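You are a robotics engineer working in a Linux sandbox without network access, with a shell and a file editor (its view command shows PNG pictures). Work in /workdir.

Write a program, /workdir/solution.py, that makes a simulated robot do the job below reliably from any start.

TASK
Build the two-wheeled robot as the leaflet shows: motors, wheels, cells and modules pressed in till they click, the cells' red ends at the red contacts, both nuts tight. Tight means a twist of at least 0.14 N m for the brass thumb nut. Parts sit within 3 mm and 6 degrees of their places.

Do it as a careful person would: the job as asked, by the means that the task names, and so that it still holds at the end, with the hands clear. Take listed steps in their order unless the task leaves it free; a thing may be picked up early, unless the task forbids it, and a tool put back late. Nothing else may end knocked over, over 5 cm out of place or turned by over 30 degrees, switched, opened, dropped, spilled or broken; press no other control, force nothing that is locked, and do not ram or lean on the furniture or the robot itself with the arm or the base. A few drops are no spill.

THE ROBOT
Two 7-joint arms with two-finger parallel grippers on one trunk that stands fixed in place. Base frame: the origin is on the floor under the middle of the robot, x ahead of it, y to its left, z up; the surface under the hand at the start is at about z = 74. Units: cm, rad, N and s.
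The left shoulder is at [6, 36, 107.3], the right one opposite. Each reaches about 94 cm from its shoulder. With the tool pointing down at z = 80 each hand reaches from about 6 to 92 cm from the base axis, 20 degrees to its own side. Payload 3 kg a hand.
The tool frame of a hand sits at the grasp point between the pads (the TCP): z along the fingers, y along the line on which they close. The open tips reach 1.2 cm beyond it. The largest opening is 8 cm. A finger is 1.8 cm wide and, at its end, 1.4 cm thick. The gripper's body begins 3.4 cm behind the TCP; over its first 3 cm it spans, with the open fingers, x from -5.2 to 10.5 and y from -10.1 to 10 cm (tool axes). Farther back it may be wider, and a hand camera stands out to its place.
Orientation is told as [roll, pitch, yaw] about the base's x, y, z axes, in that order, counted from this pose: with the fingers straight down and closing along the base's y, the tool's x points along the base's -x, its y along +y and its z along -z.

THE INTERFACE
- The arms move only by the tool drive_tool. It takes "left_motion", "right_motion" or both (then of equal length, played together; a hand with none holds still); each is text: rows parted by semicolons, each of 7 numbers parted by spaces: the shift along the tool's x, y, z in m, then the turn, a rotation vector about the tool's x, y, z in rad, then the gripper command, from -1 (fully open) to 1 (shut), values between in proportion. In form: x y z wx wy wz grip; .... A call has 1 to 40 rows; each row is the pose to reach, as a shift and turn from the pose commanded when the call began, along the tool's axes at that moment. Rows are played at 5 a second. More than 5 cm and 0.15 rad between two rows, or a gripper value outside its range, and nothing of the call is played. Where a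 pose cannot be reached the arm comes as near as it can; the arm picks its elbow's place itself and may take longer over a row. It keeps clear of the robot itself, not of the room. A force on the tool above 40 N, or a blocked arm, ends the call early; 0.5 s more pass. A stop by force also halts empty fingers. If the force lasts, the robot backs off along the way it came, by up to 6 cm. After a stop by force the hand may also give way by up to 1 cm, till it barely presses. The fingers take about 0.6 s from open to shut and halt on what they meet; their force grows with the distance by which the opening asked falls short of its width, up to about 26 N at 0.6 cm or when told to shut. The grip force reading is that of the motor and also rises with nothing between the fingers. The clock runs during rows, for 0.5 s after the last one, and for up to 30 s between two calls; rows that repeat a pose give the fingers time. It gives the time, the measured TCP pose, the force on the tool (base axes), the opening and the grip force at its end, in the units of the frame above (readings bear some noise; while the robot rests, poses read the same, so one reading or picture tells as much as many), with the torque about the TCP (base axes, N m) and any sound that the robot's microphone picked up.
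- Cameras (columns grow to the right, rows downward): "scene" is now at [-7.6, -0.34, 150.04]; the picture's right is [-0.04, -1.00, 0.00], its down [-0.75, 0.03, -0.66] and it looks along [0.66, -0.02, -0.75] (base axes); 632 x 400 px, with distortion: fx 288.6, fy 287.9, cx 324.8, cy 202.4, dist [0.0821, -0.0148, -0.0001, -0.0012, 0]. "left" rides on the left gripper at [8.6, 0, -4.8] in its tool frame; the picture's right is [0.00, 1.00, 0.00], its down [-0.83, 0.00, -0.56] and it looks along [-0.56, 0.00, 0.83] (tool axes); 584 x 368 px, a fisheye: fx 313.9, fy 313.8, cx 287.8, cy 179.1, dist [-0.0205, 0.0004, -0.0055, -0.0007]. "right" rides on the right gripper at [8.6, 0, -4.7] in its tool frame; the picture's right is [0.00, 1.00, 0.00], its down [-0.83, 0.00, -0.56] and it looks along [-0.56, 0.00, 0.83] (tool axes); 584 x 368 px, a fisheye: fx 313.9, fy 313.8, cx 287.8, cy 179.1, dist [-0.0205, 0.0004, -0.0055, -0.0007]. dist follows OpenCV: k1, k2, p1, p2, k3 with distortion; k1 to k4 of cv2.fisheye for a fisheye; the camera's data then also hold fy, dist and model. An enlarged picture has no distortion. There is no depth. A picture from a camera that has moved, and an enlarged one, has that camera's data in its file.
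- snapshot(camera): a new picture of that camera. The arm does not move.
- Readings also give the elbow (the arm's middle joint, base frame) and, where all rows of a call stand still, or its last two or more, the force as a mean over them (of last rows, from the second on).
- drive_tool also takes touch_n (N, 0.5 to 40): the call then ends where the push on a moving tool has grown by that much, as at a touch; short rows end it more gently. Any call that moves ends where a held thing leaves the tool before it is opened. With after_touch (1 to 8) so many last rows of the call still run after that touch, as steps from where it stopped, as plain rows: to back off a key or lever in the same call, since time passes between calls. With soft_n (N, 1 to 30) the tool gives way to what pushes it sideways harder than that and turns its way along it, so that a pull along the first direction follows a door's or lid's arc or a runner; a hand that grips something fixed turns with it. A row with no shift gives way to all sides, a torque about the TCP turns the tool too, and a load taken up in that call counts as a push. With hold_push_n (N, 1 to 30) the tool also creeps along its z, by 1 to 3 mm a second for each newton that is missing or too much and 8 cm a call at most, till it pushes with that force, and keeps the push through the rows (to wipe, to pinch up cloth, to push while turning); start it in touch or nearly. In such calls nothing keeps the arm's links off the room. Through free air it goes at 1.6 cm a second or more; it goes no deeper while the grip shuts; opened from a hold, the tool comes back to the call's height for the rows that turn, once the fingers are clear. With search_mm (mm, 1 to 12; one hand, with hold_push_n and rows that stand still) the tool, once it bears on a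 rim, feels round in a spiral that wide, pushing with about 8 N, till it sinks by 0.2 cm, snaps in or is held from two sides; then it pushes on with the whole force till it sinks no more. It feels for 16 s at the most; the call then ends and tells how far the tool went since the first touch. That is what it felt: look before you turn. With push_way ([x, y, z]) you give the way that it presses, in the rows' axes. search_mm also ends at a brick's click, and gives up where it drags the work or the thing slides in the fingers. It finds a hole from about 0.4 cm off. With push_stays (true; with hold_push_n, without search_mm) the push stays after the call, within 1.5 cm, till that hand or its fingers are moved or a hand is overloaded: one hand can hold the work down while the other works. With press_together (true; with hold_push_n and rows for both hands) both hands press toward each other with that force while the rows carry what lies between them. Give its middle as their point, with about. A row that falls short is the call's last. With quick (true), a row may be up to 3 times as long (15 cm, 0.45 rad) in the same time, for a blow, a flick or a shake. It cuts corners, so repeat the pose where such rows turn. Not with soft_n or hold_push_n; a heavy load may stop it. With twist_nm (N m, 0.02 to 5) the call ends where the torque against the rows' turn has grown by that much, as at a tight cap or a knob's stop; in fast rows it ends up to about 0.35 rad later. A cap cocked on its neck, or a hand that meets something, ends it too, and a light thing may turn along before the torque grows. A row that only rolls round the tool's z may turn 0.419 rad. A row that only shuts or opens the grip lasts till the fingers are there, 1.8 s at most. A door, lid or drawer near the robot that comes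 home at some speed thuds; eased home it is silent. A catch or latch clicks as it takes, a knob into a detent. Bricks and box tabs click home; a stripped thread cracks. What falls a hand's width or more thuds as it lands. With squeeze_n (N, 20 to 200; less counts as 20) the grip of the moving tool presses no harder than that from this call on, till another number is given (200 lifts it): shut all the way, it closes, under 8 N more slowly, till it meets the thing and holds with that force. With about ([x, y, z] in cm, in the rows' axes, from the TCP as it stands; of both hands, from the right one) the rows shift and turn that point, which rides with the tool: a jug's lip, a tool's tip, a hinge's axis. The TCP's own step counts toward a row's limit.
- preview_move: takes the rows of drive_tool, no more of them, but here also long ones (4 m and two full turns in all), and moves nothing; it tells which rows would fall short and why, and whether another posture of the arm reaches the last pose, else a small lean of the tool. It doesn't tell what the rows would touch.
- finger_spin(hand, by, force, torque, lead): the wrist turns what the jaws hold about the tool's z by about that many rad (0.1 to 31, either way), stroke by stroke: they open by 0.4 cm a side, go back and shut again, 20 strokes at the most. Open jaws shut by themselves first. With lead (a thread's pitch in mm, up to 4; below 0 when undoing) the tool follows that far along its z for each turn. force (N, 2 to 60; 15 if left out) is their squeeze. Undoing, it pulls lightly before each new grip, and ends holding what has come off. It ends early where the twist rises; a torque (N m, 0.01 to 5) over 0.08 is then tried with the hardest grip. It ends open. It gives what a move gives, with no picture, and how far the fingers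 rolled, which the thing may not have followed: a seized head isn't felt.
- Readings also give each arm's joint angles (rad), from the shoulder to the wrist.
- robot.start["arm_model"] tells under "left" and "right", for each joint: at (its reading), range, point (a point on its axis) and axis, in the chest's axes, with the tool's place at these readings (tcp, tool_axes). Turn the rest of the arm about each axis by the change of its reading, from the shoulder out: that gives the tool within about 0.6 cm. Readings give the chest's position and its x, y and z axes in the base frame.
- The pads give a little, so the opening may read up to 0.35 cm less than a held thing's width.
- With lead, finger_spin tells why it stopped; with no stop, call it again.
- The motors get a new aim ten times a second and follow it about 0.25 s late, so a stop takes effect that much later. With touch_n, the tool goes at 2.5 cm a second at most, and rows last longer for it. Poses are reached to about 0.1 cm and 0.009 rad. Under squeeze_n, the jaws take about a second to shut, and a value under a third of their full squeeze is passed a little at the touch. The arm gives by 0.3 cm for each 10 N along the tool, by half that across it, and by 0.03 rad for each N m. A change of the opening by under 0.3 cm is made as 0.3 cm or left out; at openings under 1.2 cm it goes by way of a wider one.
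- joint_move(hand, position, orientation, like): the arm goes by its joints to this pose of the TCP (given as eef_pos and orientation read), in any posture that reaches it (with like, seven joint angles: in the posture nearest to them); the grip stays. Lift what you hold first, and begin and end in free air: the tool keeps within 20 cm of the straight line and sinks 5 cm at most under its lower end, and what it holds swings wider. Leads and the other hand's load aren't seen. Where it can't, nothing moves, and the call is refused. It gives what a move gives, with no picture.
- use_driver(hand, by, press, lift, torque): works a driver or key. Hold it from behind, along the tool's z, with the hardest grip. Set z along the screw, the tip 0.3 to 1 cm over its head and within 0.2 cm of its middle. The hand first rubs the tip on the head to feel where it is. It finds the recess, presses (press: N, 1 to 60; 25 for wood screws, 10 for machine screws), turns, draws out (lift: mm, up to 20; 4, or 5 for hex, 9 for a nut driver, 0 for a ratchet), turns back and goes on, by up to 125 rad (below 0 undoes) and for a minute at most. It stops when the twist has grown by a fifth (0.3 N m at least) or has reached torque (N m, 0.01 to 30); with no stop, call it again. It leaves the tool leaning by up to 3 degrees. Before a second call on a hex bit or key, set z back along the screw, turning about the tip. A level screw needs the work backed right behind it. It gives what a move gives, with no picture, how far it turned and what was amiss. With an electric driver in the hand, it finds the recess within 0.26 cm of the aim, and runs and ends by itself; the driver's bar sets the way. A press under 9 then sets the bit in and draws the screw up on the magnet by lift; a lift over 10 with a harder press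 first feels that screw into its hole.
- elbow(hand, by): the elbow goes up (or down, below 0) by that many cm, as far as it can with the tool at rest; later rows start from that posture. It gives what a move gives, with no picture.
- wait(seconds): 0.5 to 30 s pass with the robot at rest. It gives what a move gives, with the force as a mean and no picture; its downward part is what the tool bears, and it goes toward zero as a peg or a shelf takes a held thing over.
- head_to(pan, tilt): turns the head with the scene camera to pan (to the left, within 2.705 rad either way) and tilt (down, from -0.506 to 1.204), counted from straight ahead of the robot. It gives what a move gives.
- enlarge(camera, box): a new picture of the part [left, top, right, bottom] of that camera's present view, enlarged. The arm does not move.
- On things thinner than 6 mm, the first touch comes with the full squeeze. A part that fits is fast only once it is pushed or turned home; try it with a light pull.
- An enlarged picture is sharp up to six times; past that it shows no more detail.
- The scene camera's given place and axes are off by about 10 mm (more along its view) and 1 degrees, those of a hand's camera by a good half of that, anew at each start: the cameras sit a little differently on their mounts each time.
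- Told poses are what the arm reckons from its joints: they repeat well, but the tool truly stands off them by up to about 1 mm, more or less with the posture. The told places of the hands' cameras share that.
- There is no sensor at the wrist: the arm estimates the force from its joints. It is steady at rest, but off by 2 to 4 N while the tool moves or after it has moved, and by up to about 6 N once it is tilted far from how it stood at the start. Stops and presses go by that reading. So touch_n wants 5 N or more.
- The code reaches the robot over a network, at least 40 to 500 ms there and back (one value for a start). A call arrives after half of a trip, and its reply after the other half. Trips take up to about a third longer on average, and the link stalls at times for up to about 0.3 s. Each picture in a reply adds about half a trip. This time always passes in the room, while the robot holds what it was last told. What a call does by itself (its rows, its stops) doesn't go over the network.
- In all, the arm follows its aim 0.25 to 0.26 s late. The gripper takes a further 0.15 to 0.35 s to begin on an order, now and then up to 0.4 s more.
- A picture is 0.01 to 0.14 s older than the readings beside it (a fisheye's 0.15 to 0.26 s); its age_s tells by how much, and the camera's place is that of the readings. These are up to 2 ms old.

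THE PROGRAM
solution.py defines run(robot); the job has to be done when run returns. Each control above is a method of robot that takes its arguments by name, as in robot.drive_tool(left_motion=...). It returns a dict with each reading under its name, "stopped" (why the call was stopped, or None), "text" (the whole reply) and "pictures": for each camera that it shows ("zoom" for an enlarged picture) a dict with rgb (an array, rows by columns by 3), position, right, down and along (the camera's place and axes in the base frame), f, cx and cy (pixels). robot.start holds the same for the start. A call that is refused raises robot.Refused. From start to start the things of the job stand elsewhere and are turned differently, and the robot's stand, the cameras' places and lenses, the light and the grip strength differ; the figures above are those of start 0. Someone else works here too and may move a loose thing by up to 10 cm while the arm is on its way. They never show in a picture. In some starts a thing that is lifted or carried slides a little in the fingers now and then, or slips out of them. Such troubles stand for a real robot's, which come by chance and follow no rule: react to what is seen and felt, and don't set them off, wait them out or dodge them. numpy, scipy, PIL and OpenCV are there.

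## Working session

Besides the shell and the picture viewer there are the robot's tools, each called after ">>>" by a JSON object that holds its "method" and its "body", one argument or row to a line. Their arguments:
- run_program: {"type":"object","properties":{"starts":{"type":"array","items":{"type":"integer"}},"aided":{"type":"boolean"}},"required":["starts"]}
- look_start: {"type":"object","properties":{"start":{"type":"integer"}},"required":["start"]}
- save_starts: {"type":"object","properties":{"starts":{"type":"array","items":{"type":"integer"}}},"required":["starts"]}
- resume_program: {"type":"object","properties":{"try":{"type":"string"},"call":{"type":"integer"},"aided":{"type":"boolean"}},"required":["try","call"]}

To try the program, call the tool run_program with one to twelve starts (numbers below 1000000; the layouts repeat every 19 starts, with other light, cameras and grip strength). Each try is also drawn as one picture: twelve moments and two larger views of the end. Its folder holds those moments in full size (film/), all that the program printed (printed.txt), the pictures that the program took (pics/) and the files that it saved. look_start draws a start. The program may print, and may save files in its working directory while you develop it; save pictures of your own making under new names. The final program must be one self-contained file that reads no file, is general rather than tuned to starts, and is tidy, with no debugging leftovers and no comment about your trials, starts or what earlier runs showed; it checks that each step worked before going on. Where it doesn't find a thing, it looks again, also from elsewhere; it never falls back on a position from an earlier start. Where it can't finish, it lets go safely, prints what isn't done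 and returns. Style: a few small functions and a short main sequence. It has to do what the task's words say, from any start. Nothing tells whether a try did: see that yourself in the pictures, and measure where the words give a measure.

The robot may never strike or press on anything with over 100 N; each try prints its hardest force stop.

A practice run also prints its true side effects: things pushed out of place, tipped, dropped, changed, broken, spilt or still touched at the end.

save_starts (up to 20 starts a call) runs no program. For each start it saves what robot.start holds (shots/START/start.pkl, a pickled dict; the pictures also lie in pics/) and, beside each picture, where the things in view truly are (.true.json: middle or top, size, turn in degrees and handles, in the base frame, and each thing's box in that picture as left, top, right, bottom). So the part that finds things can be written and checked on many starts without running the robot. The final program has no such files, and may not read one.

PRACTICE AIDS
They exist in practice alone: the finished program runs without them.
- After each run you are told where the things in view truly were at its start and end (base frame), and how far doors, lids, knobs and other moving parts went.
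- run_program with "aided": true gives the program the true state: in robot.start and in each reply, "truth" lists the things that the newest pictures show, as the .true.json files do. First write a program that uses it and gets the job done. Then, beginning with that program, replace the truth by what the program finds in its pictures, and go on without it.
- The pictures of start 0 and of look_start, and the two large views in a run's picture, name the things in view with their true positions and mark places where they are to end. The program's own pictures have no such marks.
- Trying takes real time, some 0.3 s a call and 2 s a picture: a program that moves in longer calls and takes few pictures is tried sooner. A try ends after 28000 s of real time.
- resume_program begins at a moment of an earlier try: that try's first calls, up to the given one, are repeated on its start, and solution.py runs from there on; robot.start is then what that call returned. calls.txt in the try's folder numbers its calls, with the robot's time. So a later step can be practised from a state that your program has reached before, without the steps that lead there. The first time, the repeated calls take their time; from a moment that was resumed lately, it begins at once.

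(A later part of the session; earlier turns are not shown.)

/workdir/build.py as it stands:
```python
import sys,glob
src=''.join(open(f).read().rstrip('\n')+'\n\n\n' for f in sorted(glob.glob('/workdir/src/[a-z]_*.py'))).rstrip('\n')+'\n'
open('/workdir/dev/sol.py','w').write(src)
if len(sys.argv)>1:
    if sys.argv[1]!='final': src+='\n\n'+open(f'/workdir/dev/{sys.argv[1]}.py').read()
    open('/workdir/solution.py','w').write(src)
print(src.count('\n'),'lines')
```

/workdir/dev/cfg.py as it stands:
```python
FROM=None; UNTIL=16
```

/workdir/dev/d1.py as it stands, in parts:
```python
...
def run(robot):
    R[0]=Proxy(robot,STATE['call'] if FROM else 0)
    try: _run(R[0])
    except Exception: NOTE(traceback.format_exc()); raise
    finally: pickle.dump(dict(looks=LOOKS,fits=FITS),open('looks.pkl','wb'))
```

```bash
cd /workdir
grep -n -B12 -A3 "held up" runs/016_start1/log.txt | cut -c1-420; echo; sed -n '/STEP 6/,/does not go in/p' runs/016_start2/log.txt | grep -v cand | cut -c1-260 | head -70
```

```text
256-[480 1156s]      fit buzzer [-0.07  0.05  0.08 -1.34 -0.2  -0.36] 0.62
257-[480 1156s]      fit deck [-0.03  0.03  0.04  0.03  0.   -0.63] 0.57
258-[480 1156s] check buzzer [-0.   -0.03 -0.03 -0.04 -0.02  0.62] 0.61 clicks 1
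259-[480 1156s] STEP 14 sensor at call 480
260-[480 1156s] plan sensor [-2.69 16.02 -2.33] left cost 14.0 relay w 4.5 gap 0.6 leans 0 0
261-[483 1168s]   sight sensor [-0.04 -0.04 -0.01  0.14 -0.09 -0.02] 0.72
262-[490 1182s]      fit sensor [-0.05 -0.11  0.   -0.02 -0.17  0.13] 0.71
263-[490 1182s]      fit sensor [-0.05 -0.12  0.01 -0.14 -0.5   0.02] 0.73
264-[492 1185s]       {'touch_n': 6} pos [40.43, 0.46, 75.6] F [0.1, -1.1, 1.3] w 4.39 | touch5 | 
265-[494 1188s] plan sensor [-21.     1.    -2.32] left cost 10.9 relay w 4.5 gap 0.6 leans 30 60
266-[497 1196s]   sight sensor [-0.04 -0.1  -0.05 -0.   -0.02 -0.55] 0.72
267-[506 1219s]       {} pos [40.65, 1.46, 80.01] F [-3.1, 3.7, -3.3] w 4.39 | stopped in row 10 (left hand): the force on the tool passed its limit at 79 N (the readings are from after the stop); the commanded pose is now the measured one | stops so far: 1, the hardest at 79 N
268:[506 1219s] PRINT sensor: the left arm was held up
269-[507 1224s]       {} pos [40.39, 1.04, 77.67] F [-1.3, 0.2, 0.6] w 4.39 |  | stops so far: 1, the hardest at 79 N
270-[508 1224s]      fit sensor [-0.05  0.    0.02 -0.08  0.08  0.05] 0.56
271-[508 1224s]      fit sensor [-0.04  0.01  0.08 -3.03  0.42  0.15] 0.57

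[246 441s] STEP 6 spacer at call 246
[246 441s] plan spacer [-22.96  26.31  -1.63] left cost -0.4 direct w 1.4 gap 0.6 leans 0 0
[248 450s]   sight spacer [-0.01  0.03 -0.04 -0.02  0.04 -0.  ] 0.64
[258 463s]      fit spacer [-0.07 -0.1   0.02 -0.04 -0.03  0.  ] 0.4
[258 463s]      fit spacer [-0.06 -0.1   0.04 -0.71 -1.02  0.02] 0.4
[258 463s]      fit chassis [-0.02  0.01  0.06  0.02 -0.15  0.22] 0.61
[263 472s]       {'touch_n': 8} pos [61.61, -0.87, 80.55] F [2.2, 0.3, 2.1] w 1.32 |  | 
[266 475s]      fit spacer [-0.01 -0.05 -0.01 -0.06  0.07 -0.  ] 0.5
[266 475s]      fit spacer [ 0.21 -0.48 -0.27 -3.7  -2.02 -0.14] 0.63
[266 475s]      fit chassis [-0.01 -0.    0.02  0.06 -0.13  0.18] 0.63
[266 475s] check spacer [ 0.22 -0.46 -0.28 -3.76 -1.9  -0.33] 0.63 clicks 0
[266 475s] PRINT spacer: it does not sit in its place
[272 485s]    alt spacer [(99, 2.1, 0.33), (-115, 1.1, 0.57), (64, 1.0, 0.56)]
[274 488s]    alt spacer [(82, 1.6, 0.29), (-117, 0.3, 0.59), (63, 0.3, 0.54)]
[282 508s]    alt spacer [(149, 0.9, 0.48), (-32, 0.8, 0.49)]
[285 516s]    alt spacer [(76, 1.3, 0.3), (-103, 1.3, 0.33)]
[285 516s]    alt spacer [(-168, 0.3, 0.42), (-136, 0.6, 0.48), (45, 0.4, 0.59)]
[293 532s]    alt spacer [(47, 0.6, 0.54), (-132, 0.7, 0.56)]
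[298 544s]    alt spacer [(148, 3.3, 0.25), (179, 3.3, 0.44), (0, 3.6, 0.41)]
[298 544s]    alt spacer [(178, 4.0, 0.38), (-4, 4.0, 0.33)]
[306 566s]    alt spacer [(180, 7.8, 0.39), (0, 7.8, 0.39)]
[306 566s]    alt spacer [(111, 7.1, 0.26), (140, 7.4, 0.25), (-39, 7.4, 0.27)]
[306 566s]    alt spacer [(161, 7.2, 0.28), (-16, 7.3, 0.27)]
[306 566s]    alt spacer [(109, 1.2, 0.34), (112, 1.0, 0.32), (-69, 1.1, 0.37)]
[308 573s]    alt spacer [(-175, 1.2, 0.28), (4, 1.2, 0.31)]
[311 579s]    alt spacer [(79, 1.3, 0.27), (60, 1.6, 0.22), (-118, 1.6, 0.21)]
[317 590s]    alt spacer [(46, 1.2, 0.47), (-133, 1.2, 0.46)]
[323 601s]    alt spacer [(89, 2.0, 0.28), (-91, 2.1, 0.34)]
[326 608s]    alt spacer [(170, 4.0, 0.48), (-4, 3.9, 0.63)]
[329 613s]    alt spacer [(132, 4.3, 0.28), (-46, 4.1, 0.3)]
[329 613s]    alt spacer [(140, 3.3, 0.32), (149, 3.1, 0.33), (-31, 3.6, 0.33)]
[332 620s]    alt spacer [(169, 7.1, 0.27), (-12, 7.1, 0.27), (11, 7.0, 0.23), (-169, 7.0, 0.23)]
[335 628s]    alt spacer [(180, 7.8, 0.36), (0, 7.9, 0.37)]
[335 628s] plan spacer [12.43  5.35 -1.63] left cost 3.1 direct w 1.4 gap 0.6 leans 10 10
[338 640s]   sight spacer [ 0.07 -0.06 -0.05  0.08 -0.15 -0.  ] 0.63
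[348 654s]      fit spacer [-0.06  0.05 -0.03 -0.03 -0.    0.  ] 0.5
[348 654s]      fit spacer [-0.06  0.05 -0.04 -0.69 -0.47  0.12] 0.52
[348 654s]      fit chassis [-0.02 -0.01  0.07 -0.02 -0.09  0.13] 0.59
[353 662s]       {'touch_n': 8} pos [61.56, -1.14, 82.82] F [0.3, 1.2, 2.2] w 1.3 | touch11 | 
[354 669s]       {'hold_push_n': 10, 'search_mm': 3} pos [61.43, -1.06, 82.78] F [1.8, 0.0, 0.5] w 1.3 | stopped in row 10 (left hand): it sank and bears again, or is held from two sides; the commanded pose is now the measured one | the left tool went since th
[355 670s]       {'touch_n': 5} pos [61.44, -1.08, 82.78] F [1.7, 0.5, 0.4] w 1.3 | touch3 | 
[356 671s] PRINT spacer: it does not go in
```

```bash
cd /workdir; ls; wc -l src/*.py; cat build.py; cat dev/d1.py; cat dev/cfg.py
```

```text
__pycache__
build.py
dev
mont.py
pics
runs
shots
solution.py
src
src_v1
start0
v
  306 src/a_vis.py
  150 src/b_kit.py
  166 src/c_arm.py
   33 src/d_bench.py
  187 src/e_plan.py
   56 src/f_move.py
  131 src/g_find.py
  133 src/h_survey.py
  248 src/i_steps.py
 1410 total
import sys,glob
src=''.join(open(f).read().rstrip('\n')+'\n\n\n' for f in sorted(glob.glob('/workdir/src/[a-z]_*.py'))).rstrip('\n')+'\n'
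open('/workdir/dev/sol.py','w').write(src)
if len(sys.argv)>1:
    if sys.argv[1]!='final': src+='\n\n'+open(f'/workdir/dev/{sys.argv[1]}.py').read()
    open('/workdir/solution.py','w').write(src)
print(src.count('\n'),'lines')
import sys,pickle,re,time,traceback,builtins
np.set_printoptions(precision=2,suppress=True,linewidth=200)
exec(open('/workdir/dev/cfg.py').read())
LOGF=open('log.txt','w'); LOOKS=[]; R=[None]; B=[None]
def NOTE(*a): builtins.print(f'[{R[0].n} {R[0].time:.0f}s]',*a,file=LOGF,flush=True)
def print(*a): NOTE('PRINT',*a); builtins.print(f'[{R[0].n} {R[0].time:.0f}s]',*a)
def LOG(f,whole):
    if f.seen>0.3: NOTE('   cand',f.kind,carry(f.pose,SHAPES[f.kind].middle),f'up {f.pose[2,2]:.2f} seen {f.seen:.2f} q {f.score/SHAPES[f.kind].radius**2:.2f} whole {whole:.2f}')
def ALTERNATIVES(found):
    if len(found)>1: NOTE('   alt',found[0].kind,[(round(np.degrees(yaw_of(f.pose))),round(float(f.score),1),round(float(f.seen),2)) for f in found])
def FOUND(b,f): pass
def lean(T): return round(np.degrees(np.arccos(-T[2,2].clip(-1,1))))
def PLANNED(b,p): NOTE('plan',p.part.kind,p.part.middle,p.arm.side,f'cost {p.cost:.1f}','direct' if p.direct else 'relay','w',p.grasp.width,'gap',p.gap,'leans',lean(p.pick),lean(p.put@p.grasp.pose))
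class Proxy:
    def __init__(s,robot,n):
        s._r=robot; s.start=robot.start; s.Refused=robot.Refused; s.n=n; s.time=robot.start['time']; s.last=robot.start
    def __getattr__(s,name):
        if name.startswith('_'): raise AttributeError(name)
        f=getattr(s._r,name)
        def call(**kw):
            s.n+=1; r=f(**kw); s.time=r.get('time',s.time); s.last=r
            if name not in('enlarge','snapshot','head_to'):
                extra=[l for l in r['text'].split('\n') if l and not l.startswith(('left_','right_','time','chest','head','left joints','right joints','stopped'))]
                opts={k:v for k,v in kw.items() if not k.endswith('_motion') and k not in('push_way','like')}
                if extra or r['stopped'] or (opts and opts.get('touch_n')!=10):
                    side=kw.get('hand') or ('left' if 'left_motion' in kw else 'right')
                    NOTE(f'     {name.replace("drive_tool","")} {opts} pos',r[side+'_eef_pos'],'F',r[side+'_wrist_force'],'w',r[side+'_grip_width'],'|',re.sub(r'stopped in row (\d+) .*as much as was asked.*',r'touch\1',r['stopped'] or '')[:300],'|',' / '.join(extra)[:400])
            return r
        return call
_look=Arm.look
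def look(self,point,radius):
    v=_look(self,point,radius); th=R[0].last.get('truth'); th=th.get('things') if isinstance(th,dict) else th
    LOOKS.append(dict(call=R[0].n,by=sys._getframe(1).f_code.co_name,side=self.side,T=v.T,f=v.f,c=v.centre,white=self.white.copy(),hand=self.pose,width=self.width,frame=self.frame,truth=th,leaflet=B[0].leaflet,point=np.array(point),parts=[(p.kind,p.pose,p.placed) for p in B[0].parts],load=self.load and (self.load.kind,self.hold)))
    return v
Arm.look=look
_fit=fit; NAMES={id(v):k for k,v in SHAPES.items()}; NAMES[id(CHASSIS)]='chassis'; FITS=[]
def fit(shape,guess,views,slack,reach=0.4,others=(),axes=np.eye(3),count=900):
    T,seen,F=_fit(shape,guess,views,slack,reach,others,axes,count); n=NAMES.get(id(shape),'x')
    FITS.append(dict(name=n,T=T,guess=guess,seen=seen,call=R[0].n))
    if count!=500 and B[0].parts: NOTE(f'     fit {n}',offset(guess,T)*[1,1,1,57,57,57],round(seen,2))
    return T,seen,F
_sight=sight
def sight(bench,arm,part):
    was=part.pose
    try: _sight(bench,arm,part)
    finally: NOTE('  sight',part.kind,offset(was,part.pose)*[1,1,1,57,57,57],round(max([f['seen'] for f in FITS if f['call']==R[0].n]+[0]),2))
KEYS=('frame','mount','white','opening','home','camera','lens'); MODEL=[None]
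_do_step=do_step
def do_step(bench,kind,goal):
    k=sum(p.placed for p in bench.parts)
    pickle.dump(dict(arms=[{n:getattr(a,n) for n in KEYS} for a in bench.arms],parts=[(p.kind,p.pose,p.placed) for p in bench.parts],working=bench.working and bench.working.side,leaflet=bench.leaflet,model=MODEL[0],call=R[0].n),open(f'st_{k}.pkl','wb'))
    NOTE(f'STEP {k} {kind} at call {R[0].n}')
    if k>=UNTIL: raise Trouble('until')
    _do_step(bench,kind,goal)
_Bench=Bench
def Bench(robot):
    if FROM is None: MODEL[0]=robot.start['arm_model']; B[0]=_Bench(robot); return B[0]
    S=STATE; robot.start=dict(robot.start); MODEL[0]=robot.start['arm_model']=S['model']; robot.start['pictures']={s:a['lens'] for s,a in zip(('left','right'),S['arms'])}
    b=B[0]=_Bench(robot); b.leaflet=S['leaflet']
    for a,d in zip(b.arms,S['arms']):
        a.__dict__.update(d)
        if a.side==S['working']: b.working=a
    for kind,T,pl in S['parts']: b.parts.append(Part(kind,T)); b.parts[-1].placed=pl
    return b
if FROM is not None:
    STATE=pickle.load(open(f'/workdir/runs/{FROM[0]}/st_{FROM[1]}.pkl','rb')); survey=lambda b:None
    _do=do_step; SKIP=[FROM[1]]
    def do_step(bench,kind,goal):
        if SKIP[0]: SKIP[0]-=1; return
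        _do(bench,kind,goal)
_run=run
def run(robot):
    R[0]=Proxy(robot,STATE['call'] if FROM else 0)
    try: _run(R[0])
    except Exception: NOTE(traceback.format_exc()); raise
    finally: pickle.dump(dict(looks=LOOKS,fits=FITS),open('looks.pkl','wb'))
FROM=None; UNTIL=16
```

```bash
cd /workdir; cat src/a_vis.py src/b_kit.py
```

```text
"""Builds the two-wheeled robot from its kit, in the order of the leaflet."""
from collections import Counter, namedtuple
from functools import lru_cache
from itertools import product

import cv2
import numpy as np
from scipy.optimize import least_squares
from scipy.spatial import ConvexHull
from scipy.spatial.transform import Rotation as Rot

# ---------------------------------------------------------------- poses

def pose(at=(0, 0, 0), turn=(0, 0, 0)):
    """A 4 x 4 pose from a place and a rotation vector or matrix."""
    T = np.eye(4)
    T[:3, :3] = turn if np.ndim(turn) == 2 else Rot.from_rotvec(turn).as_matrix()
    T[:3, 3] = at
    return T


def inv(T):
    return pose(-T[:3, :3].T @ T[:3, 3], T[:3, :3].T)


def carry(T, points):
    return np.asarray(points) @ T[:3, :3].T + T[:3, 3]


def turn_of(T):
    return Rot.from_matrix(T[:3, :3]).as_rotvec()


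def nudged(T, step):
    """T shifted and turned about its own origin, in base axes."""
    return pose(T[:3, 3] + step[:3], Rot.from_rotvec(step[3:]).as_matrix() @ T[:3, :3])


def offset(A, B):
    """The step that nudges A onto B."""
    return np.r_[B[:3, 3] - A[:3, 3], turn_of(B @ inv(A))]


def yaw_of(T):
    return np.arctan2(T[1, 0], T[0, 0])


def unit(v):
    return v / (np.linalg.norm(v, axis=-1, keepdims=True) + 1e-12)


# ---------------------------------------------------------------- shapes

PAINT = {
    "alu": (1.0, 1.0, 1.03), "steel": (0.76, 0.76, 0.76), "white": (1.15, 1.15, 1.15), "black": (0.22, 0.22, 0.22),
    "jig": (0.4, 0.4, 0.42), "grey": (0.58, 0.58, 0.6), "yellow": (1.22, 1.0, 0.33), "blue": (0.4, 0.6, 1.01),
    "navy": (0.31, 0.44, 0.76), "red": (0.94, 0.3, 0.28), "green": (0.38, 0.85, 0.49), "board": (0.3, 0.74, 0.48),
    "gold": (1.0, 0.85, 0.5), "brass": (0.96, 0.85, 0.51), "tarnish": (0.31, 0.26, 0.09), "purple": (0.69, 0.44, 0.93),
    "edge": (0.65, 0.62, 0.5), "mat": (0.74, 0.85, 0.83), "table": (1.0, 1.0, 1.0),
}
PAINTS = list(PAINT)
GROUNDS, UNKNOWN = [PAINTS.index("mat"), PAINTS.index("table")], -1


def slab(paint, xs, ys, zs, corner=0.0):
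    """A box with rounded upright corners; a single height gives a printed patch."""
    zs = (zs, zs + 0.003) if np.isscalar(zs) else zs
    (x0, x1), (y0, y1) = sorted(xs), sorted(ys)
    angles = np.linspace(0, np.pi / 2, 4 if corner else 1)
    ring = [(x + sx * corner * (np.cos(a) - 1), y + sy * corner * (np.sin(a) - 1))
            for sx, x in ((-1, x0), (1, x1)) for sy, y in ((-1, y0), (1, y1)) for a in angles]
    return paint, np.array([(x, y, z) for x, y in ring for z in zs], float)


def turned(paint, axis, at, *profile, sides=24):
    """A round solid about an axis through `at`, from (height, radius) pairs."""
    if len(profile) == 1:
        profile = ((profile[0][0] - 0.003, profile[0][1]), (profile[0][0] + 0.003, profile[0][1]))
    a = np.arange(sides) * 2 * np.pi / sides
    rings = np.concatenate([np.c_[np.full(sides, h), r * np.cos(a), r * np.sin(a)] for h, r in profile])
    return paint, np.roll(rings, axis, axis=1) + at


def wall(paint, axis, run, inner, outer, height, bevel=0.0):
    """An upright wall along x or y with a lead-in at its inner top edge."""
    lip = inner + bevel * np.sign(outer - inner)
    section = [(inner, 0), (outer, 0), (outer, height), (lip, height), (inner, height - 1.7 * bevel)]
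    return paint, np.array([((t, s, z), (s, t, z))[axis] for t in run for s, z in section], float)


def pocket(paint, x, y, half_x, half_y, thick, height, bevel=0.0):
    return [solid for s in (-1, 1) for solid in (
        wall(paint, 0, (x - half_x - thick, x + half_x + thick), y + s * half_y, y + s * (half_y + thick), height, bevel),
        wall(paint, 1, (y - half_y - thick, y + half_y + thick), x + s * half_x, x + s * (half_x + thick), height, bevel))]


def span(middle, size):
    return middle - size / 2, middle + size / 2


class Shape:
    """A thing made of painted convex solids."""

    def __init__(self, *solids):
        self.solids = solids
        self.paint = np.array([PAINTS.index(paint) for paint, _ in solids])
        self.points = np.concatenate([points for _, points in solids])
        planes, ends, faces, owner, first = [], [], [], [], 0
        for k, (_, points) in enumerate(solids):
            hull = ConvexHull(points)
            planes.append(hull.equations[np.unique(hull.equations.round(5) + 0.0, axis=0, return_index=True)[1]])
            for i, corner in np.argwhere(hull.neighbors > np.arange(len(hull.neighbors))[:, None]):
                pair = hull.equations[[i, hull.neighbors[i, corner]]]
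                if pair[0, :3] @ pair[1, :3] < 0.99999:
                    ends.append(np.delete(hull.simplices[i], corner) + first)
                    faces.append(pair)
                    owner.append(k)
            first += len(points)
        self.first_plane = np.cumsum([0] + [len(p) for p in planes[:-1]])
        self.planes = np.concatenate(planes).astype(np.float32)
        self.ends, self.faces, self.owner = np.array(ends), np.array(faces), np.array(owner)
        self.low, self.high = self.points.min(0), self.points.max(0)
        a, b = self.points[self.ends.T]
        self.wires = np.unique(np.round(np.concatenate([a + share * (b - a) for share in np.linspace(0, 1, 9)]) * 2), axis=0) / 2
        self.middle, self.radius = (self.low + self.high) / 2, np.linalg.norm(self.high - self.low) / 2

    def holds(self, points, margin):
        """Whether any of the points lies in a solid, or within the margin of it."""
        points = points[np.linalg.norm(points - self.middle, axis=1) < self.radius + margin]
        outside = np.maximum.reduceat(points @ self.planes[:, :3].T + self.planes[:, 3], self.first_plane, axis=1)
        return bool((outside < margin).any())

    def cast(self, T, eye, rays):
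        """Distance to the first solid on each ray (inf for none), and that solid's paint."""
        depth, paint = np.full(len(rays), np.inf), np.full(len(rays), UNKNOWN)
        eye, rays = carry(inv(T), eye), rays @ T[:3, :3]
        near = np.linalg.norm(np.cross(self.middle - eye, rays), axis=1) < self.radius
        if near.any():
            slope = rays[near].astype(np.float32) @ self.planes[:, :3].T
            slope[slope == 0] = 1e-9
            t = -(self.planes @ np.append(eye, 1)).astype(np.float32) / slope
            enter = np.maximum.reduceat(np.where(slope < 0, t, -np.inf), self.first_plane, axis=1)
            leave = np.minimum.reduceat(np.where(slope > 0, t, np.inf), self.first_plane, axis=1)
            enter[(enter > leave) | (enter < 0)] = np.inf
            depth[near] = enter.min(1)
            paint[near] = self.paint[enter.argmin(1)]
        return depth, np.where(np.isfinite(depth), paint, UNKNOWN)


def cast(things, eye, rays):
    depth, paint = np.full(len(rays), np.inf), np.full(len(rays), UNKNOWN)
    for shape, T in things:
        d, p = shape.cast(T, eye, rays)
        paint, depth = np.where(d < depth, p, paint), np.minimum(d, depth)
    return depth, paint


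# ---------------------------------------------------------------- pictures

def tint(rgb):
    """Log brightness and two colour coordinates of white-balanced values."""
    r, g, b = np.moveaxis(np.asarray(rgb, np.float32), -1, 0)
    level = (r + g + b) / 3 + 0.15
    return np.stack([np.log(level), (r - g) / level, (r + g - 2 * b) / (1.73 * level)], -1)


TINTS = tint(list(PAINT.values()))
SPREADS = np.array([(0.35, s, s) for s in 0.06 + 0.22 * np.linalg.norm(TINTS[:, 1:], axis=1)], np.float32)


def likeness(tints, paint):
    """From 0 to 1: how well colours suit a paint."""
    return np.exp(-0.5 * (((tints - TINTS[paint]) / SPREADS[paint]) ** 2).sum(-1))


class View:
    """An undistorted, white-balanced picture with its camera's pose."""

    def __init__(self, picture, T, white):
        self.rgb = (picture["rgb"] / white).astype(np.float32)
        self.T, self.f, self.centre = T, picture["f"], np.array([picture["cx"], picture["cy"]])
        self.size = np.array(self.rgb.shape[1::-1])

    @property
    def eye(self):
        return self.T[:3, 3]

    def project(self, points):
        c = (np.asarray(points) - self.eye) @ self.T[:3, :3]
        return self.f * c[..., :2] / np.maximum(c[..., 2:], 0.1) + self.centre

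    def rays(self, pixels):
        flat = (np.asarray(pixels) - self.centre) / self.f
        return unit(np.concatenate([flat, np.ones_like(flat[..., :1])], -1) @ self.T[:3, :3].T)

    def shows(self, pixels, margin=3):
        return ((pixels > margin) & (pixels < self.size - 1 - margin)).all(-1)

    def colours(self, pixels, blur=0.7):
        grid = np.asarray(pixels, np.float32)
        return cv2.remap(cv2.GaussianBlur(self.rgb, (0, 0), blur), grid, None, cv2.INTER_LINEAR,
                         borderMode=cv2.BORDER_REPLICATE)


def outline(view, shape, T, others, count):
    """Points of the shape's visible paint borders: place, direction and the paints on either side."""
    facing = shape.faces @ np.append(carry(inv(T), view.eye), 1) > 0
    edges = np.flatnonzero(facing[:, 0] != facing[:, 1])
    a, b = (carry(T, shape.points[shape.ends[edges, k]]) for k in (0, 1))
    pa, pb = view.project(a), view.project(b)
    lengths = np.linalg.norm(pb - pa, axis=1)
    marks = np.arange(1.0, lengths.sum(), max(3.0, lengths.sum() / count))
    k = np.searchsorted(np.cumsum(lengths), marks)
    share = 1 - (np.cumsum(lengths)[k] - marks) / lengths[k]
    places = a[k] + share[:, None] * (b - a)[k]
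    pixels, normals = view.project(places), unit(pb - pa)[k, ::-1] * (1, -1)
    distance = np.linalg.norm(places - view.eye, axis=1)
    own, keep = shape.paint[shape.owner[edges[k]]], view.shows(pixels)
    sides = []
    for gap in (-0.3, 0.3, -2.0, 2.0):
        depth, paint = cast([(shape, T), *others], view.eye, view.rays(pixels + gap * normals))
        sides.append(paint)
        if abs(gap) < 1:
            keep &= depth > distance - 0.12 - 8 * distance / view.f
    keep &= (sides[0] != sides[1]) & ((sides[0] == own) | (sides[1] == own))
    keep &= (sides[0] == sides[2]) & (sides[1] == sides[3])
    keep &= (np.minimum(*sides[:2]) == UNKNOWN) | (np.abs(TINTS[sides[0]] - TINTS[sides[1]]).max(1) > 0.2)
    return dict(places=carry(inv(T), places)[keep], normals=normals[keep], paints=np.c_[sides[0], sides[1]][keep],
                edge=edges[k][keep], share=share[keep])


def find_edges(view, T, marks, reach):
    """Colour steps across each outline point: their offsets in pixels and how well they suit its paints."""
    step = max(0.8, reach / 10)
    along = np.arange(-13, 14) * step
    pixels = view.project(carry(T, marks["places"]))
    profile = view.colours(pixels[:, None] + along[:, None] * marks["normals"][:, None], 0.5 + 0.4 * step)
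    level = np.sqrt(profile.mean(-1) + 0.1)[:, 1:-1]
    slope = np.linalg.norm(profile[:, 2:] - profile[:, :-2], axis=-1)
    before, here, after = slope[:, 1:-3], slope[:, 2:-2], slope[:, 3:-1]
    offsets = along[3:-3] + step * np.clip(0.5 * (before - after) / np.minimum(before - 2 * here + after, -1e-6), -1, 1)
    score = (here >= before) * (here > after) * np.tanh((here / level[:, 2:-2] / 0.09) ** 2)
    tints = tint(profile)
    for paint, colours in zip(marks["paints"].T, (tints[:, :-6], tints[:, 6:])):
        score *= np.where(paint[:, None] == UNKNOWN, 0.8, 0.2 + 0.8 * np.sqrt(likeness(colours, paint[:, None])))
    jump = TINTS[marks["paints"][:, 1]] - TINTS[marks["paints"][:, 0]]
    wrong_way = np.einsum("nkc,nc->nk", tints[:, 5:-1] - tints[:, 1:-5], jump) < 0
    score[wrong_way & (marks["paints"].min(1) != UNKNOWN)[:, None]] *= 0.05
    return (pixels * marks["normals"]).sum(1)[:, None] + offsets, score


def edge_terms(view, T, marks, found, blur):
    """Each outline point's miss in pixels, its weight and its change with a step of the pose."""
    places = carry(T, marks["places"])
    misses = found[0] - (view.project(places) * marks["normals"]).sum(1)[:, None]
    votes = found[1] * np.exp(-0.5 * (misses / blur) ** 2)
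    total = votes.sum(1)
    c = (places - view.eye) @ view.T[:3, :3]
    pull = np.c_[marks["normals"], -(marks["normals"] * c[:, :2]).sum(1) / c[:, 2]] * view.f / c[:, 2:] @ view.T[:3, :3].T
    change = np.c_[pull, np.cross(places - T[:3, 3], pull)]
    return (votes * misses).sum(1) / (total + 1e-9), total / (total + 0.15), change


def fit(shape, guess, views, slack, reach=0.4, others=(), axes=np.eye(3), count=900):
    """Refine a pose until the shape's outline lies on the pictures' edges.

    slack says how far the guess may be off along and about the given axes.
    Returns the pose, the share of the outline that was seen, and how firmly each direction is fixed.
    """
    frame = np.kron(np.eye(2), axes)
    prior = frame @ np.diag(1 / np.square(slack)) @ frame.T
    T, seen, firmness = guess, 0.0, prior
    for width in (reach, reach, reach / 2, reach / 4, reach / 10, 0):
        sights = []
        for view in views:
            marks = outline(view, shape, T, others, count)
            pixels = max(5.0, width * view.f / np.linalg.norm(T[:3, 3] - view.eye))
            if len(marks["places"]) > 10:
                sights.append((view, marks, find_edges(view, T, marks, pixels), pixels))
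        if not sights:
            return T, 0.0, prior
        for share in (0.6, 0.4, 0.3, 0.2):
            firmness, push, weights = prior.copy(), prior @ offset(T, guess), []
            for view, marks, found, pixels in sights:
                miss, weight, change = edge_terms(view, T, marks, found, share * pixels)
                weights.append(weight)
                weight = weight * min(1.0, 60 / len(weight)) / (0.2 * pixels) ** 2
                firmness += change.T @ (weight[:, None] * change)
                push += change.T @ (weight * miss)
            T, seen = nudged(T, 1.3 * np.linalg.solve(firmness, push)), np.concatenate(weights).mean()
    return T, seen, firmness


def solve_mount(sights, mount_slack=(0.6, 0.01)):
    """How a camera really sits, from poses of one fixed, level thing fitted under its told poses."""
    def misses(x):
        thing = pose(x[6:9], (0, 0, x[9]))
        rows = [x[:6] / np.repeat(mount_slack, 3)]
        for told, relative, firmness in sights:
            spread = np.linalg.inv(firmness) + np.diag(np.repeat([0.03, 0.002], 3) ** 2)
            rows.append(np.linalg.solve(np.linalg.cholesky(spread), offset(told @ pose(x[:3], x[3:6]) @ relative, thing)))
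        return np.concatenate(rows)
    first = sights[0][0] @ sights[0][1]
    result = least_squares(misses, np.r_[np.zeros(6), first[:3, 3], yaw_of(first)], loss="soft_l1")
    x = result.x
    return pose(x[:3], x[3:6]), pose(x[6:9], (0, 0, x[9])), np.sqrt(np.mean(result.fun ** 2))
# ---------------------------------------------------------------- the kit, each part as it sits in the finished robot

STUDS = (-4.8, 1.0)
HOLDERS = (3.3, 6.4)
BAY = (-1.8, 3.4)
SHAFT = (-2.1, 1.1)
PLUGS = {"driver": (4.3, 3.0, 0.675, 0.675), "screen": (4.3, -2.8, 0.475, 0.975), "buzzer": (-3.4, -3.2, 0.475, 0.475),
         "controller": (0.0, 0.0, 0.475, 2.175), "sensor": (-5.3, 0.0, 0.625, 1.275)}


def chassis_solids():
    yield slab("alu", (-8.6, 7.8), (-4.6, 4.6), (-0.3, 0), 0.5)
    yield from (turned("steel", 2, (x, 0, 0), (0, 0.29), (3.65, 0.29), (3.8, 0.17), sides=12) for x in STUDS)
    for s, mark, contact in ((1, "yellow", "black"), (-1, "blue", "red")):
        yield slab(mark, span(-6.6, 1.4), span(s * BAY[1], 1.4), 0, 0.3)
        yield from pocket("black", BAY[0], s * BAY[1], 3.295, 0.993, 0.2, 0.7, 0.1)
        for x in HOLDERS:
            yield wall(contact, 0, span(x, 2.32), s * 3.305, s * 3.605, 1.5, 0.16)
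            yield from (wall("black", 1, (s * 2.0, s * 3.305), x + d * 0.96, x + d * 1.16, 1.05, 0.1) for d in (-1, 1))


def deck_solids():
    yield from circuit_board("board", (-6.3, 6.1), (-4.4, 4.4), -0.25, 0, 0.4)
    yield slab("grey", span(-3.3, 0.8), span(2.9, 1.0), (0, 0.15))
    yield from (turned("black", 2, (x, 0, 0), (0, 0.35), sides=16) for x in (-2.9, 2.9))
    for x, y, half_x, half_y in PLUGS.values():
        half_x, half_y = half_x + 0.035, half_y + 0.035
        yield from pocket("black", x, y, half_x, half_y, 0.2, 0.7, 0.1)[:3]
        yield from (wall("black", 1, (y + s * 0.25, y + s * (half_y + 0.2)), x + half_x, x + half_x + 0.2, 0.7, 0.1) for s in (-1, 1))
        yield slab("black", span(x, 2 * half_x), span(y, 2 * half_y), (0, 0.03))


def circuit_board(paint, xs, ys, bottom=0.8, top=0.96, corner=0.2):
    return slab("edge", xs, ys, (bottom, top - 0.003), corner), slab(paint, xs, ys, top - 0.003, corner)


def module(name, *solids):
    half_x, half_y = PLUGS[name][2:]
    return Shape(slab("black", (-half_x, half_x), (-half_y, half_y), (0, 0.8)),
                 slab("black", (half_x, half_x + 0.14), (-0.16, 0.16), (0, 0.7)), *solids)


def motor(paint, side):
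    corners = [slab(paint, (-3.25 + a, 0.55 - a), (-0.95 + b, 0.95 - b), (c, 2.2 - c))[1] for a, b, c in 0.09 * (1 - np.eye(3))]
    ring = [(y, 1.1 + s * np.sqrt(1.04 ** 2 - y * y)) for y in np.linspace(-0.9, 0.9, 9) for s in (-1, 1)]
    can = [(paint, np.array([(x, y, z) for x in xs for y, z in ring])) for paint, xs in (("steel", (0.55, 2.8)), ("black", (2.8, 3.25)))]
    shaft = turned("white", 1, (SHAFT[0], 0, SHAFT[1]), (side * 0.95, 0.27), (side * 2.15, 0.27), (side * 2.25, 0.17), sides=16)
    return Shape((paint, np.concatenate(corners)), *can, shaft)


ORIGIN = (0, 0, 0)
CHASSIS = Shape(*chassis_solids())
SHAPES = {
    "yellow motor": motor("yellow", 1),
    "blue motor": motor("blue", -1),
    "wheel": Shape(turned("black", 1, ORIGIN, (-0.79, 2.6), (-0.55, 2.695), (0.55, 2.695), (0.79, 2.6), sides=48),
                   turned("steel", 1, ORIGIN, (-0.8, 2.0), (0.8, 2.0), sides=48), turned("red", 1, ORIGIN, (-0.85, 0.445)),
                   turned("black", 1, ORIGIN, (0.85, 0.3), sides=16)),
    "cell": Shape(turned("green", 1, ORIGIN, (-2.21, 0.912), (3.19, 0.912), (3.25, 0.85)),
                  turned("red", 1, ORIGIN, (-3.19, 0.85), (-3.13, 0.912), (-2.21, 0.912)),
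                  turned("steel", 1, ORIGIN, (-3.25, 0.35), (-3.19, 0.35), sides=16), turned("steel", 1, ORIGIN, (3.25, 0.68))),
    "spacer": Shape(turned("steel", 2, ORIGIN, (0.01, 0.7), (2.79, 0.7)), *(turned("white", 2, ORIGIN, (z, 0.7)) for z in (0.007, 2.793)),
                    *(turned("black", 2, ORIGIN, (z, 0.35), sides=16) for z in (0, 2.8))),
    "deck": Shape(*deck_solids()),
    "nut": Shape(turned("brass", 2, ORIGIN, (0.68, 1.1), (1.58, 1.1)), turned("brass", 2, ORIGIN, (0, 0.755), (0.68, 0.755)),
                 turned("tarnish", 2, ORIGIN, (1.58, 0.34), sides=16)),
    "screen": module("screen", *circuit_board("navy", (-1.35, 1.35), (-1.35, 1.35)), slab("black", (-1.12, 0.645), (-1.29, 1.29), (0.96, 1.21)),
                     *(turned("gold", 2, (1.05, y, 0), (0.96, 0.16), sides=12) for y in (-1.1, 1.1))),
    "driver": module("driver", *circuit_board("red", (-1.2, 1.2), (-1.1, 1.1)), slab("steel", (-0.5, 0.9), (-0.7, 0.7), (0.96, 1.95)),
                     turned("gold", 2, (-0.87, 0.6, 0), (0.96, 0.2), (1.26, 0.2), sides=16)),
    "buzzer": module("buzzer", turned("black", 2, ORIGIN, (0.8, 0.8), (0.9, 0.9), (1.69, 0.9), (1.8, 0.785), sides=32),
                     slab("white", span(-0.6, 0.2), span(0, 0.5), 1.8), turned("steel", 2, ORIGIN, (1.8, 0.16), sides=12)),
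    "sensor": module("sensor", slab("purple", (0.39, 0.55), (-2.25, 2.25), (0.8, 2.9)),
                     *(turned("steel", 0, (0, y, 1.9), (-0.65, 0.8), (0.39, 0.8)) for y in (-1.3, 1.3))),
    "controller": module("controller", *circuit_board("grey", (-1.4, 1.4), (-2.8, 2.8)), slab("white", (-0.84, 0.84), (0.02, 1.8), (0.96, 1.27)),
                         slab("black", (-0.9, 0.9), (1.8, 2.8), (0.96, 1.0)), slab("white", (-0.41, 0.41), (-2.75, -2.03), (0.96, 1.26), 0.1),
                         *(slab("white", span(x, 0.3), span(-2.17, 0.4), (0.96, 1.08)) for x in (-0.9, 0.9))),
}


def fixture_solids():
    yield slab("jig", (-8.95, 8.14), (-4.95, 4.95), (TABLE, -0.31))
    for s in (-1, 1):
        for x, d in ((-8.67, -1), (7.86, 1)):
            yield slab("jig", (x - 1.2 * d, x + 0.28 * d), (s * 4.67, s * 4.95), (TABLE, 0.29))
            yield slab("jig", (x, x + 0.28 * d), (s * 3.17, s * 4.95), (TABLE, 0.29))
        yield slab("jig", span(RACK[0], 5.2), span(s * RACK[1], 4.0), (TABLE, TABLE + 0.3))
        yield from ((paint, points + (0, 0, TABLE)) for paint, points in pocket("jig", RACK[0], s * RACK[1], 2.24, 0.94, 0.25, 1.2))
        for x in (TRAY[0] - 2.3, TRAY[0] + 2.3):
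            yield slab("jig", span(x, 2.4), (TRAY[1] + s * 3.3, TRAY[1] + s * 3.55), (TABLE, TABLE + 1.22))
            yield from (slab("jig", span(x + d * 1.07, 0.26), (TRAY[1] + s * 2.0, TRAY[1] + s * 3.3), (TABLE, TABLE + 1.22)) for d in (-1, 1))
        yield slab("jig", span(STAND[0] + s * 4.4, 0.8), span(STAND[1], 5.6), (TABLE, TABLE + 1.2))
    yield slab("jig", span(TRAY[0], 7.2), span(TRAY[1], 7.6), (TABLE, TABLE + 0.28))
    yield slab("jig", span(STAND[0], 10.4), span(STAND[1], 5.6), (TABLE, TABLE + 0.25))


def leaflet_solids():
    """The leaflet's lower part with the green of its drawings, from points along its foot and up its face."""
    def print_of(paint, corners, proud):
        return paint, np.array([(h / 2 - d, y, TABLE + 0.87 * h) for y, h in corners for d in (proud, proud - 0.01)])
    yield print_of("table", product((-21, 21), (0.4, 10)), 0)
    yield print_of("black", product((-21, 21), (0.15, 0.4)), 0)
    for corners in (((18.3, 4.3), (15, 7), (12.5, 6.2), (15, 2.8)), ((6.3, 4.6), (2.5, 8.2), (-0.7, 7.2), (2.3, 3.1)),
                    product((-10.8, -14.5), (1.7, 7))):
        yield print_of("board", corners, 0.02)


def easel(x, ys):
    """The room that a leaflet takes on its stand."""
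    return [slab("white", (x - 0.2 + 0.55 * z, x + 24), ys, (TABLE, TABLE + z + 1)) for z in range(28)]


def neighbour_solids():
    """The other kits and their leaflets, as room that the hands keep out of."""
    yield from easel(21.5, (42.5, 70)) + easel(12, (-70, -60))
    for x, y, radius in ((0, 39, 2.5), (0, 48, 2.1), (-8.5, 42.4, 1.4), (-8.5, 48.3, 1.4)):
        yield turned("white", 2, (x, y, TABLE), (0, radius), (2.3, radius), sides=12)
    yield slab("white", (7, 13), (51, 70), (TABLE, TABLE + 2.0))
    yield slab("white", (-10, 13), (53, 70), (TABLE, TABLE + 9.0))


TABLE, RACK, TRAY, STAND = -3.03, (5.0, 15.0), (-6.5, 24.5), (8.6, -25.5)
FIXTURES, NEIGHBOURS = Shape(*fixture_solids()), Shape(*neighbour_solids())
LEAFLET, EASEL = Shape(*leaflet_solids()), Shape(*easel(0, (-21.7, 21.7)))
BEDS = [("cell", TRAY, 3.2, 1.19), ("deck", STAND, 6.5, 1.45), *(("wheel", (RACK[0], s * RACK[1]), 1.5, 3.0) for s in (-1, 1))]
HERE = np.eye(4)


def finger_solids(width):
    for s in (-1, 1):
        yield slab("black", (-0.9, 0.9), (s * width / 2, s * (width / 2 + 1.45)), (-0.6, 1.2))
        yield "steel", np.array([(x, s * (width / 2 + y), z) for x in (-1.1, 1.1)
                                 for y, z in ((0.7, -0.6), (1.45, -0.6), (2.6, -2.7), (2.6, -3.4), (1.0, -3.4))])


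DECK = pose((-1.9, 0, 3.05))
STEPS = [
    ("yellow motor", pose((BAY[0], BAY[1], 0))), ("blue motor", pose((BAY[0], -BAY[1], 0))),
    *(("wheel", pose((BAY[0] + SHAFT[0], side * 5.57, SHAFT[1]), (0, 0, turn))) for side, turn in ((-1, 0), (1, np.pi))),
    *(("cell", pose((x, 0, 0.91))) for x in HOLDERS),
    *(("spacer", pose((x, 0, 0))) for x in STUDS),
    ("deck", DECK),
    *(("nut", pose((x, 0, DECK[2, 3]))) for x in STUDS),
    *((name, DECK @ pose((*PLUGS[name][:2], 0))) for name in ("screen", "driver", "buzzer", "sensor", "controller")),
]
TIGHT = 0.14
LET_GO = {"cell": 0.6, "spacer": 0.6, "nut": 0.1}
ENTRY = {"wheel": 0.95, "cell": 1.5, "spacer": 3.8, "deck": 1.0}
PRESS_AT = {"yellow motor": (-0.3, 0, 3.4), "blue motor": (-0.3, 0, 3.4), "wheel": (0, -1.72, 0.3), "cell": (0, 0, 2.11), "screen": (0, 0, 2.41),
            "driver": (0, 0, 3.15), "buzzer": (0, 0, 3.0), "sensor": (0, 0, 4.1), "controller": (0, 0, 2.47)}
```

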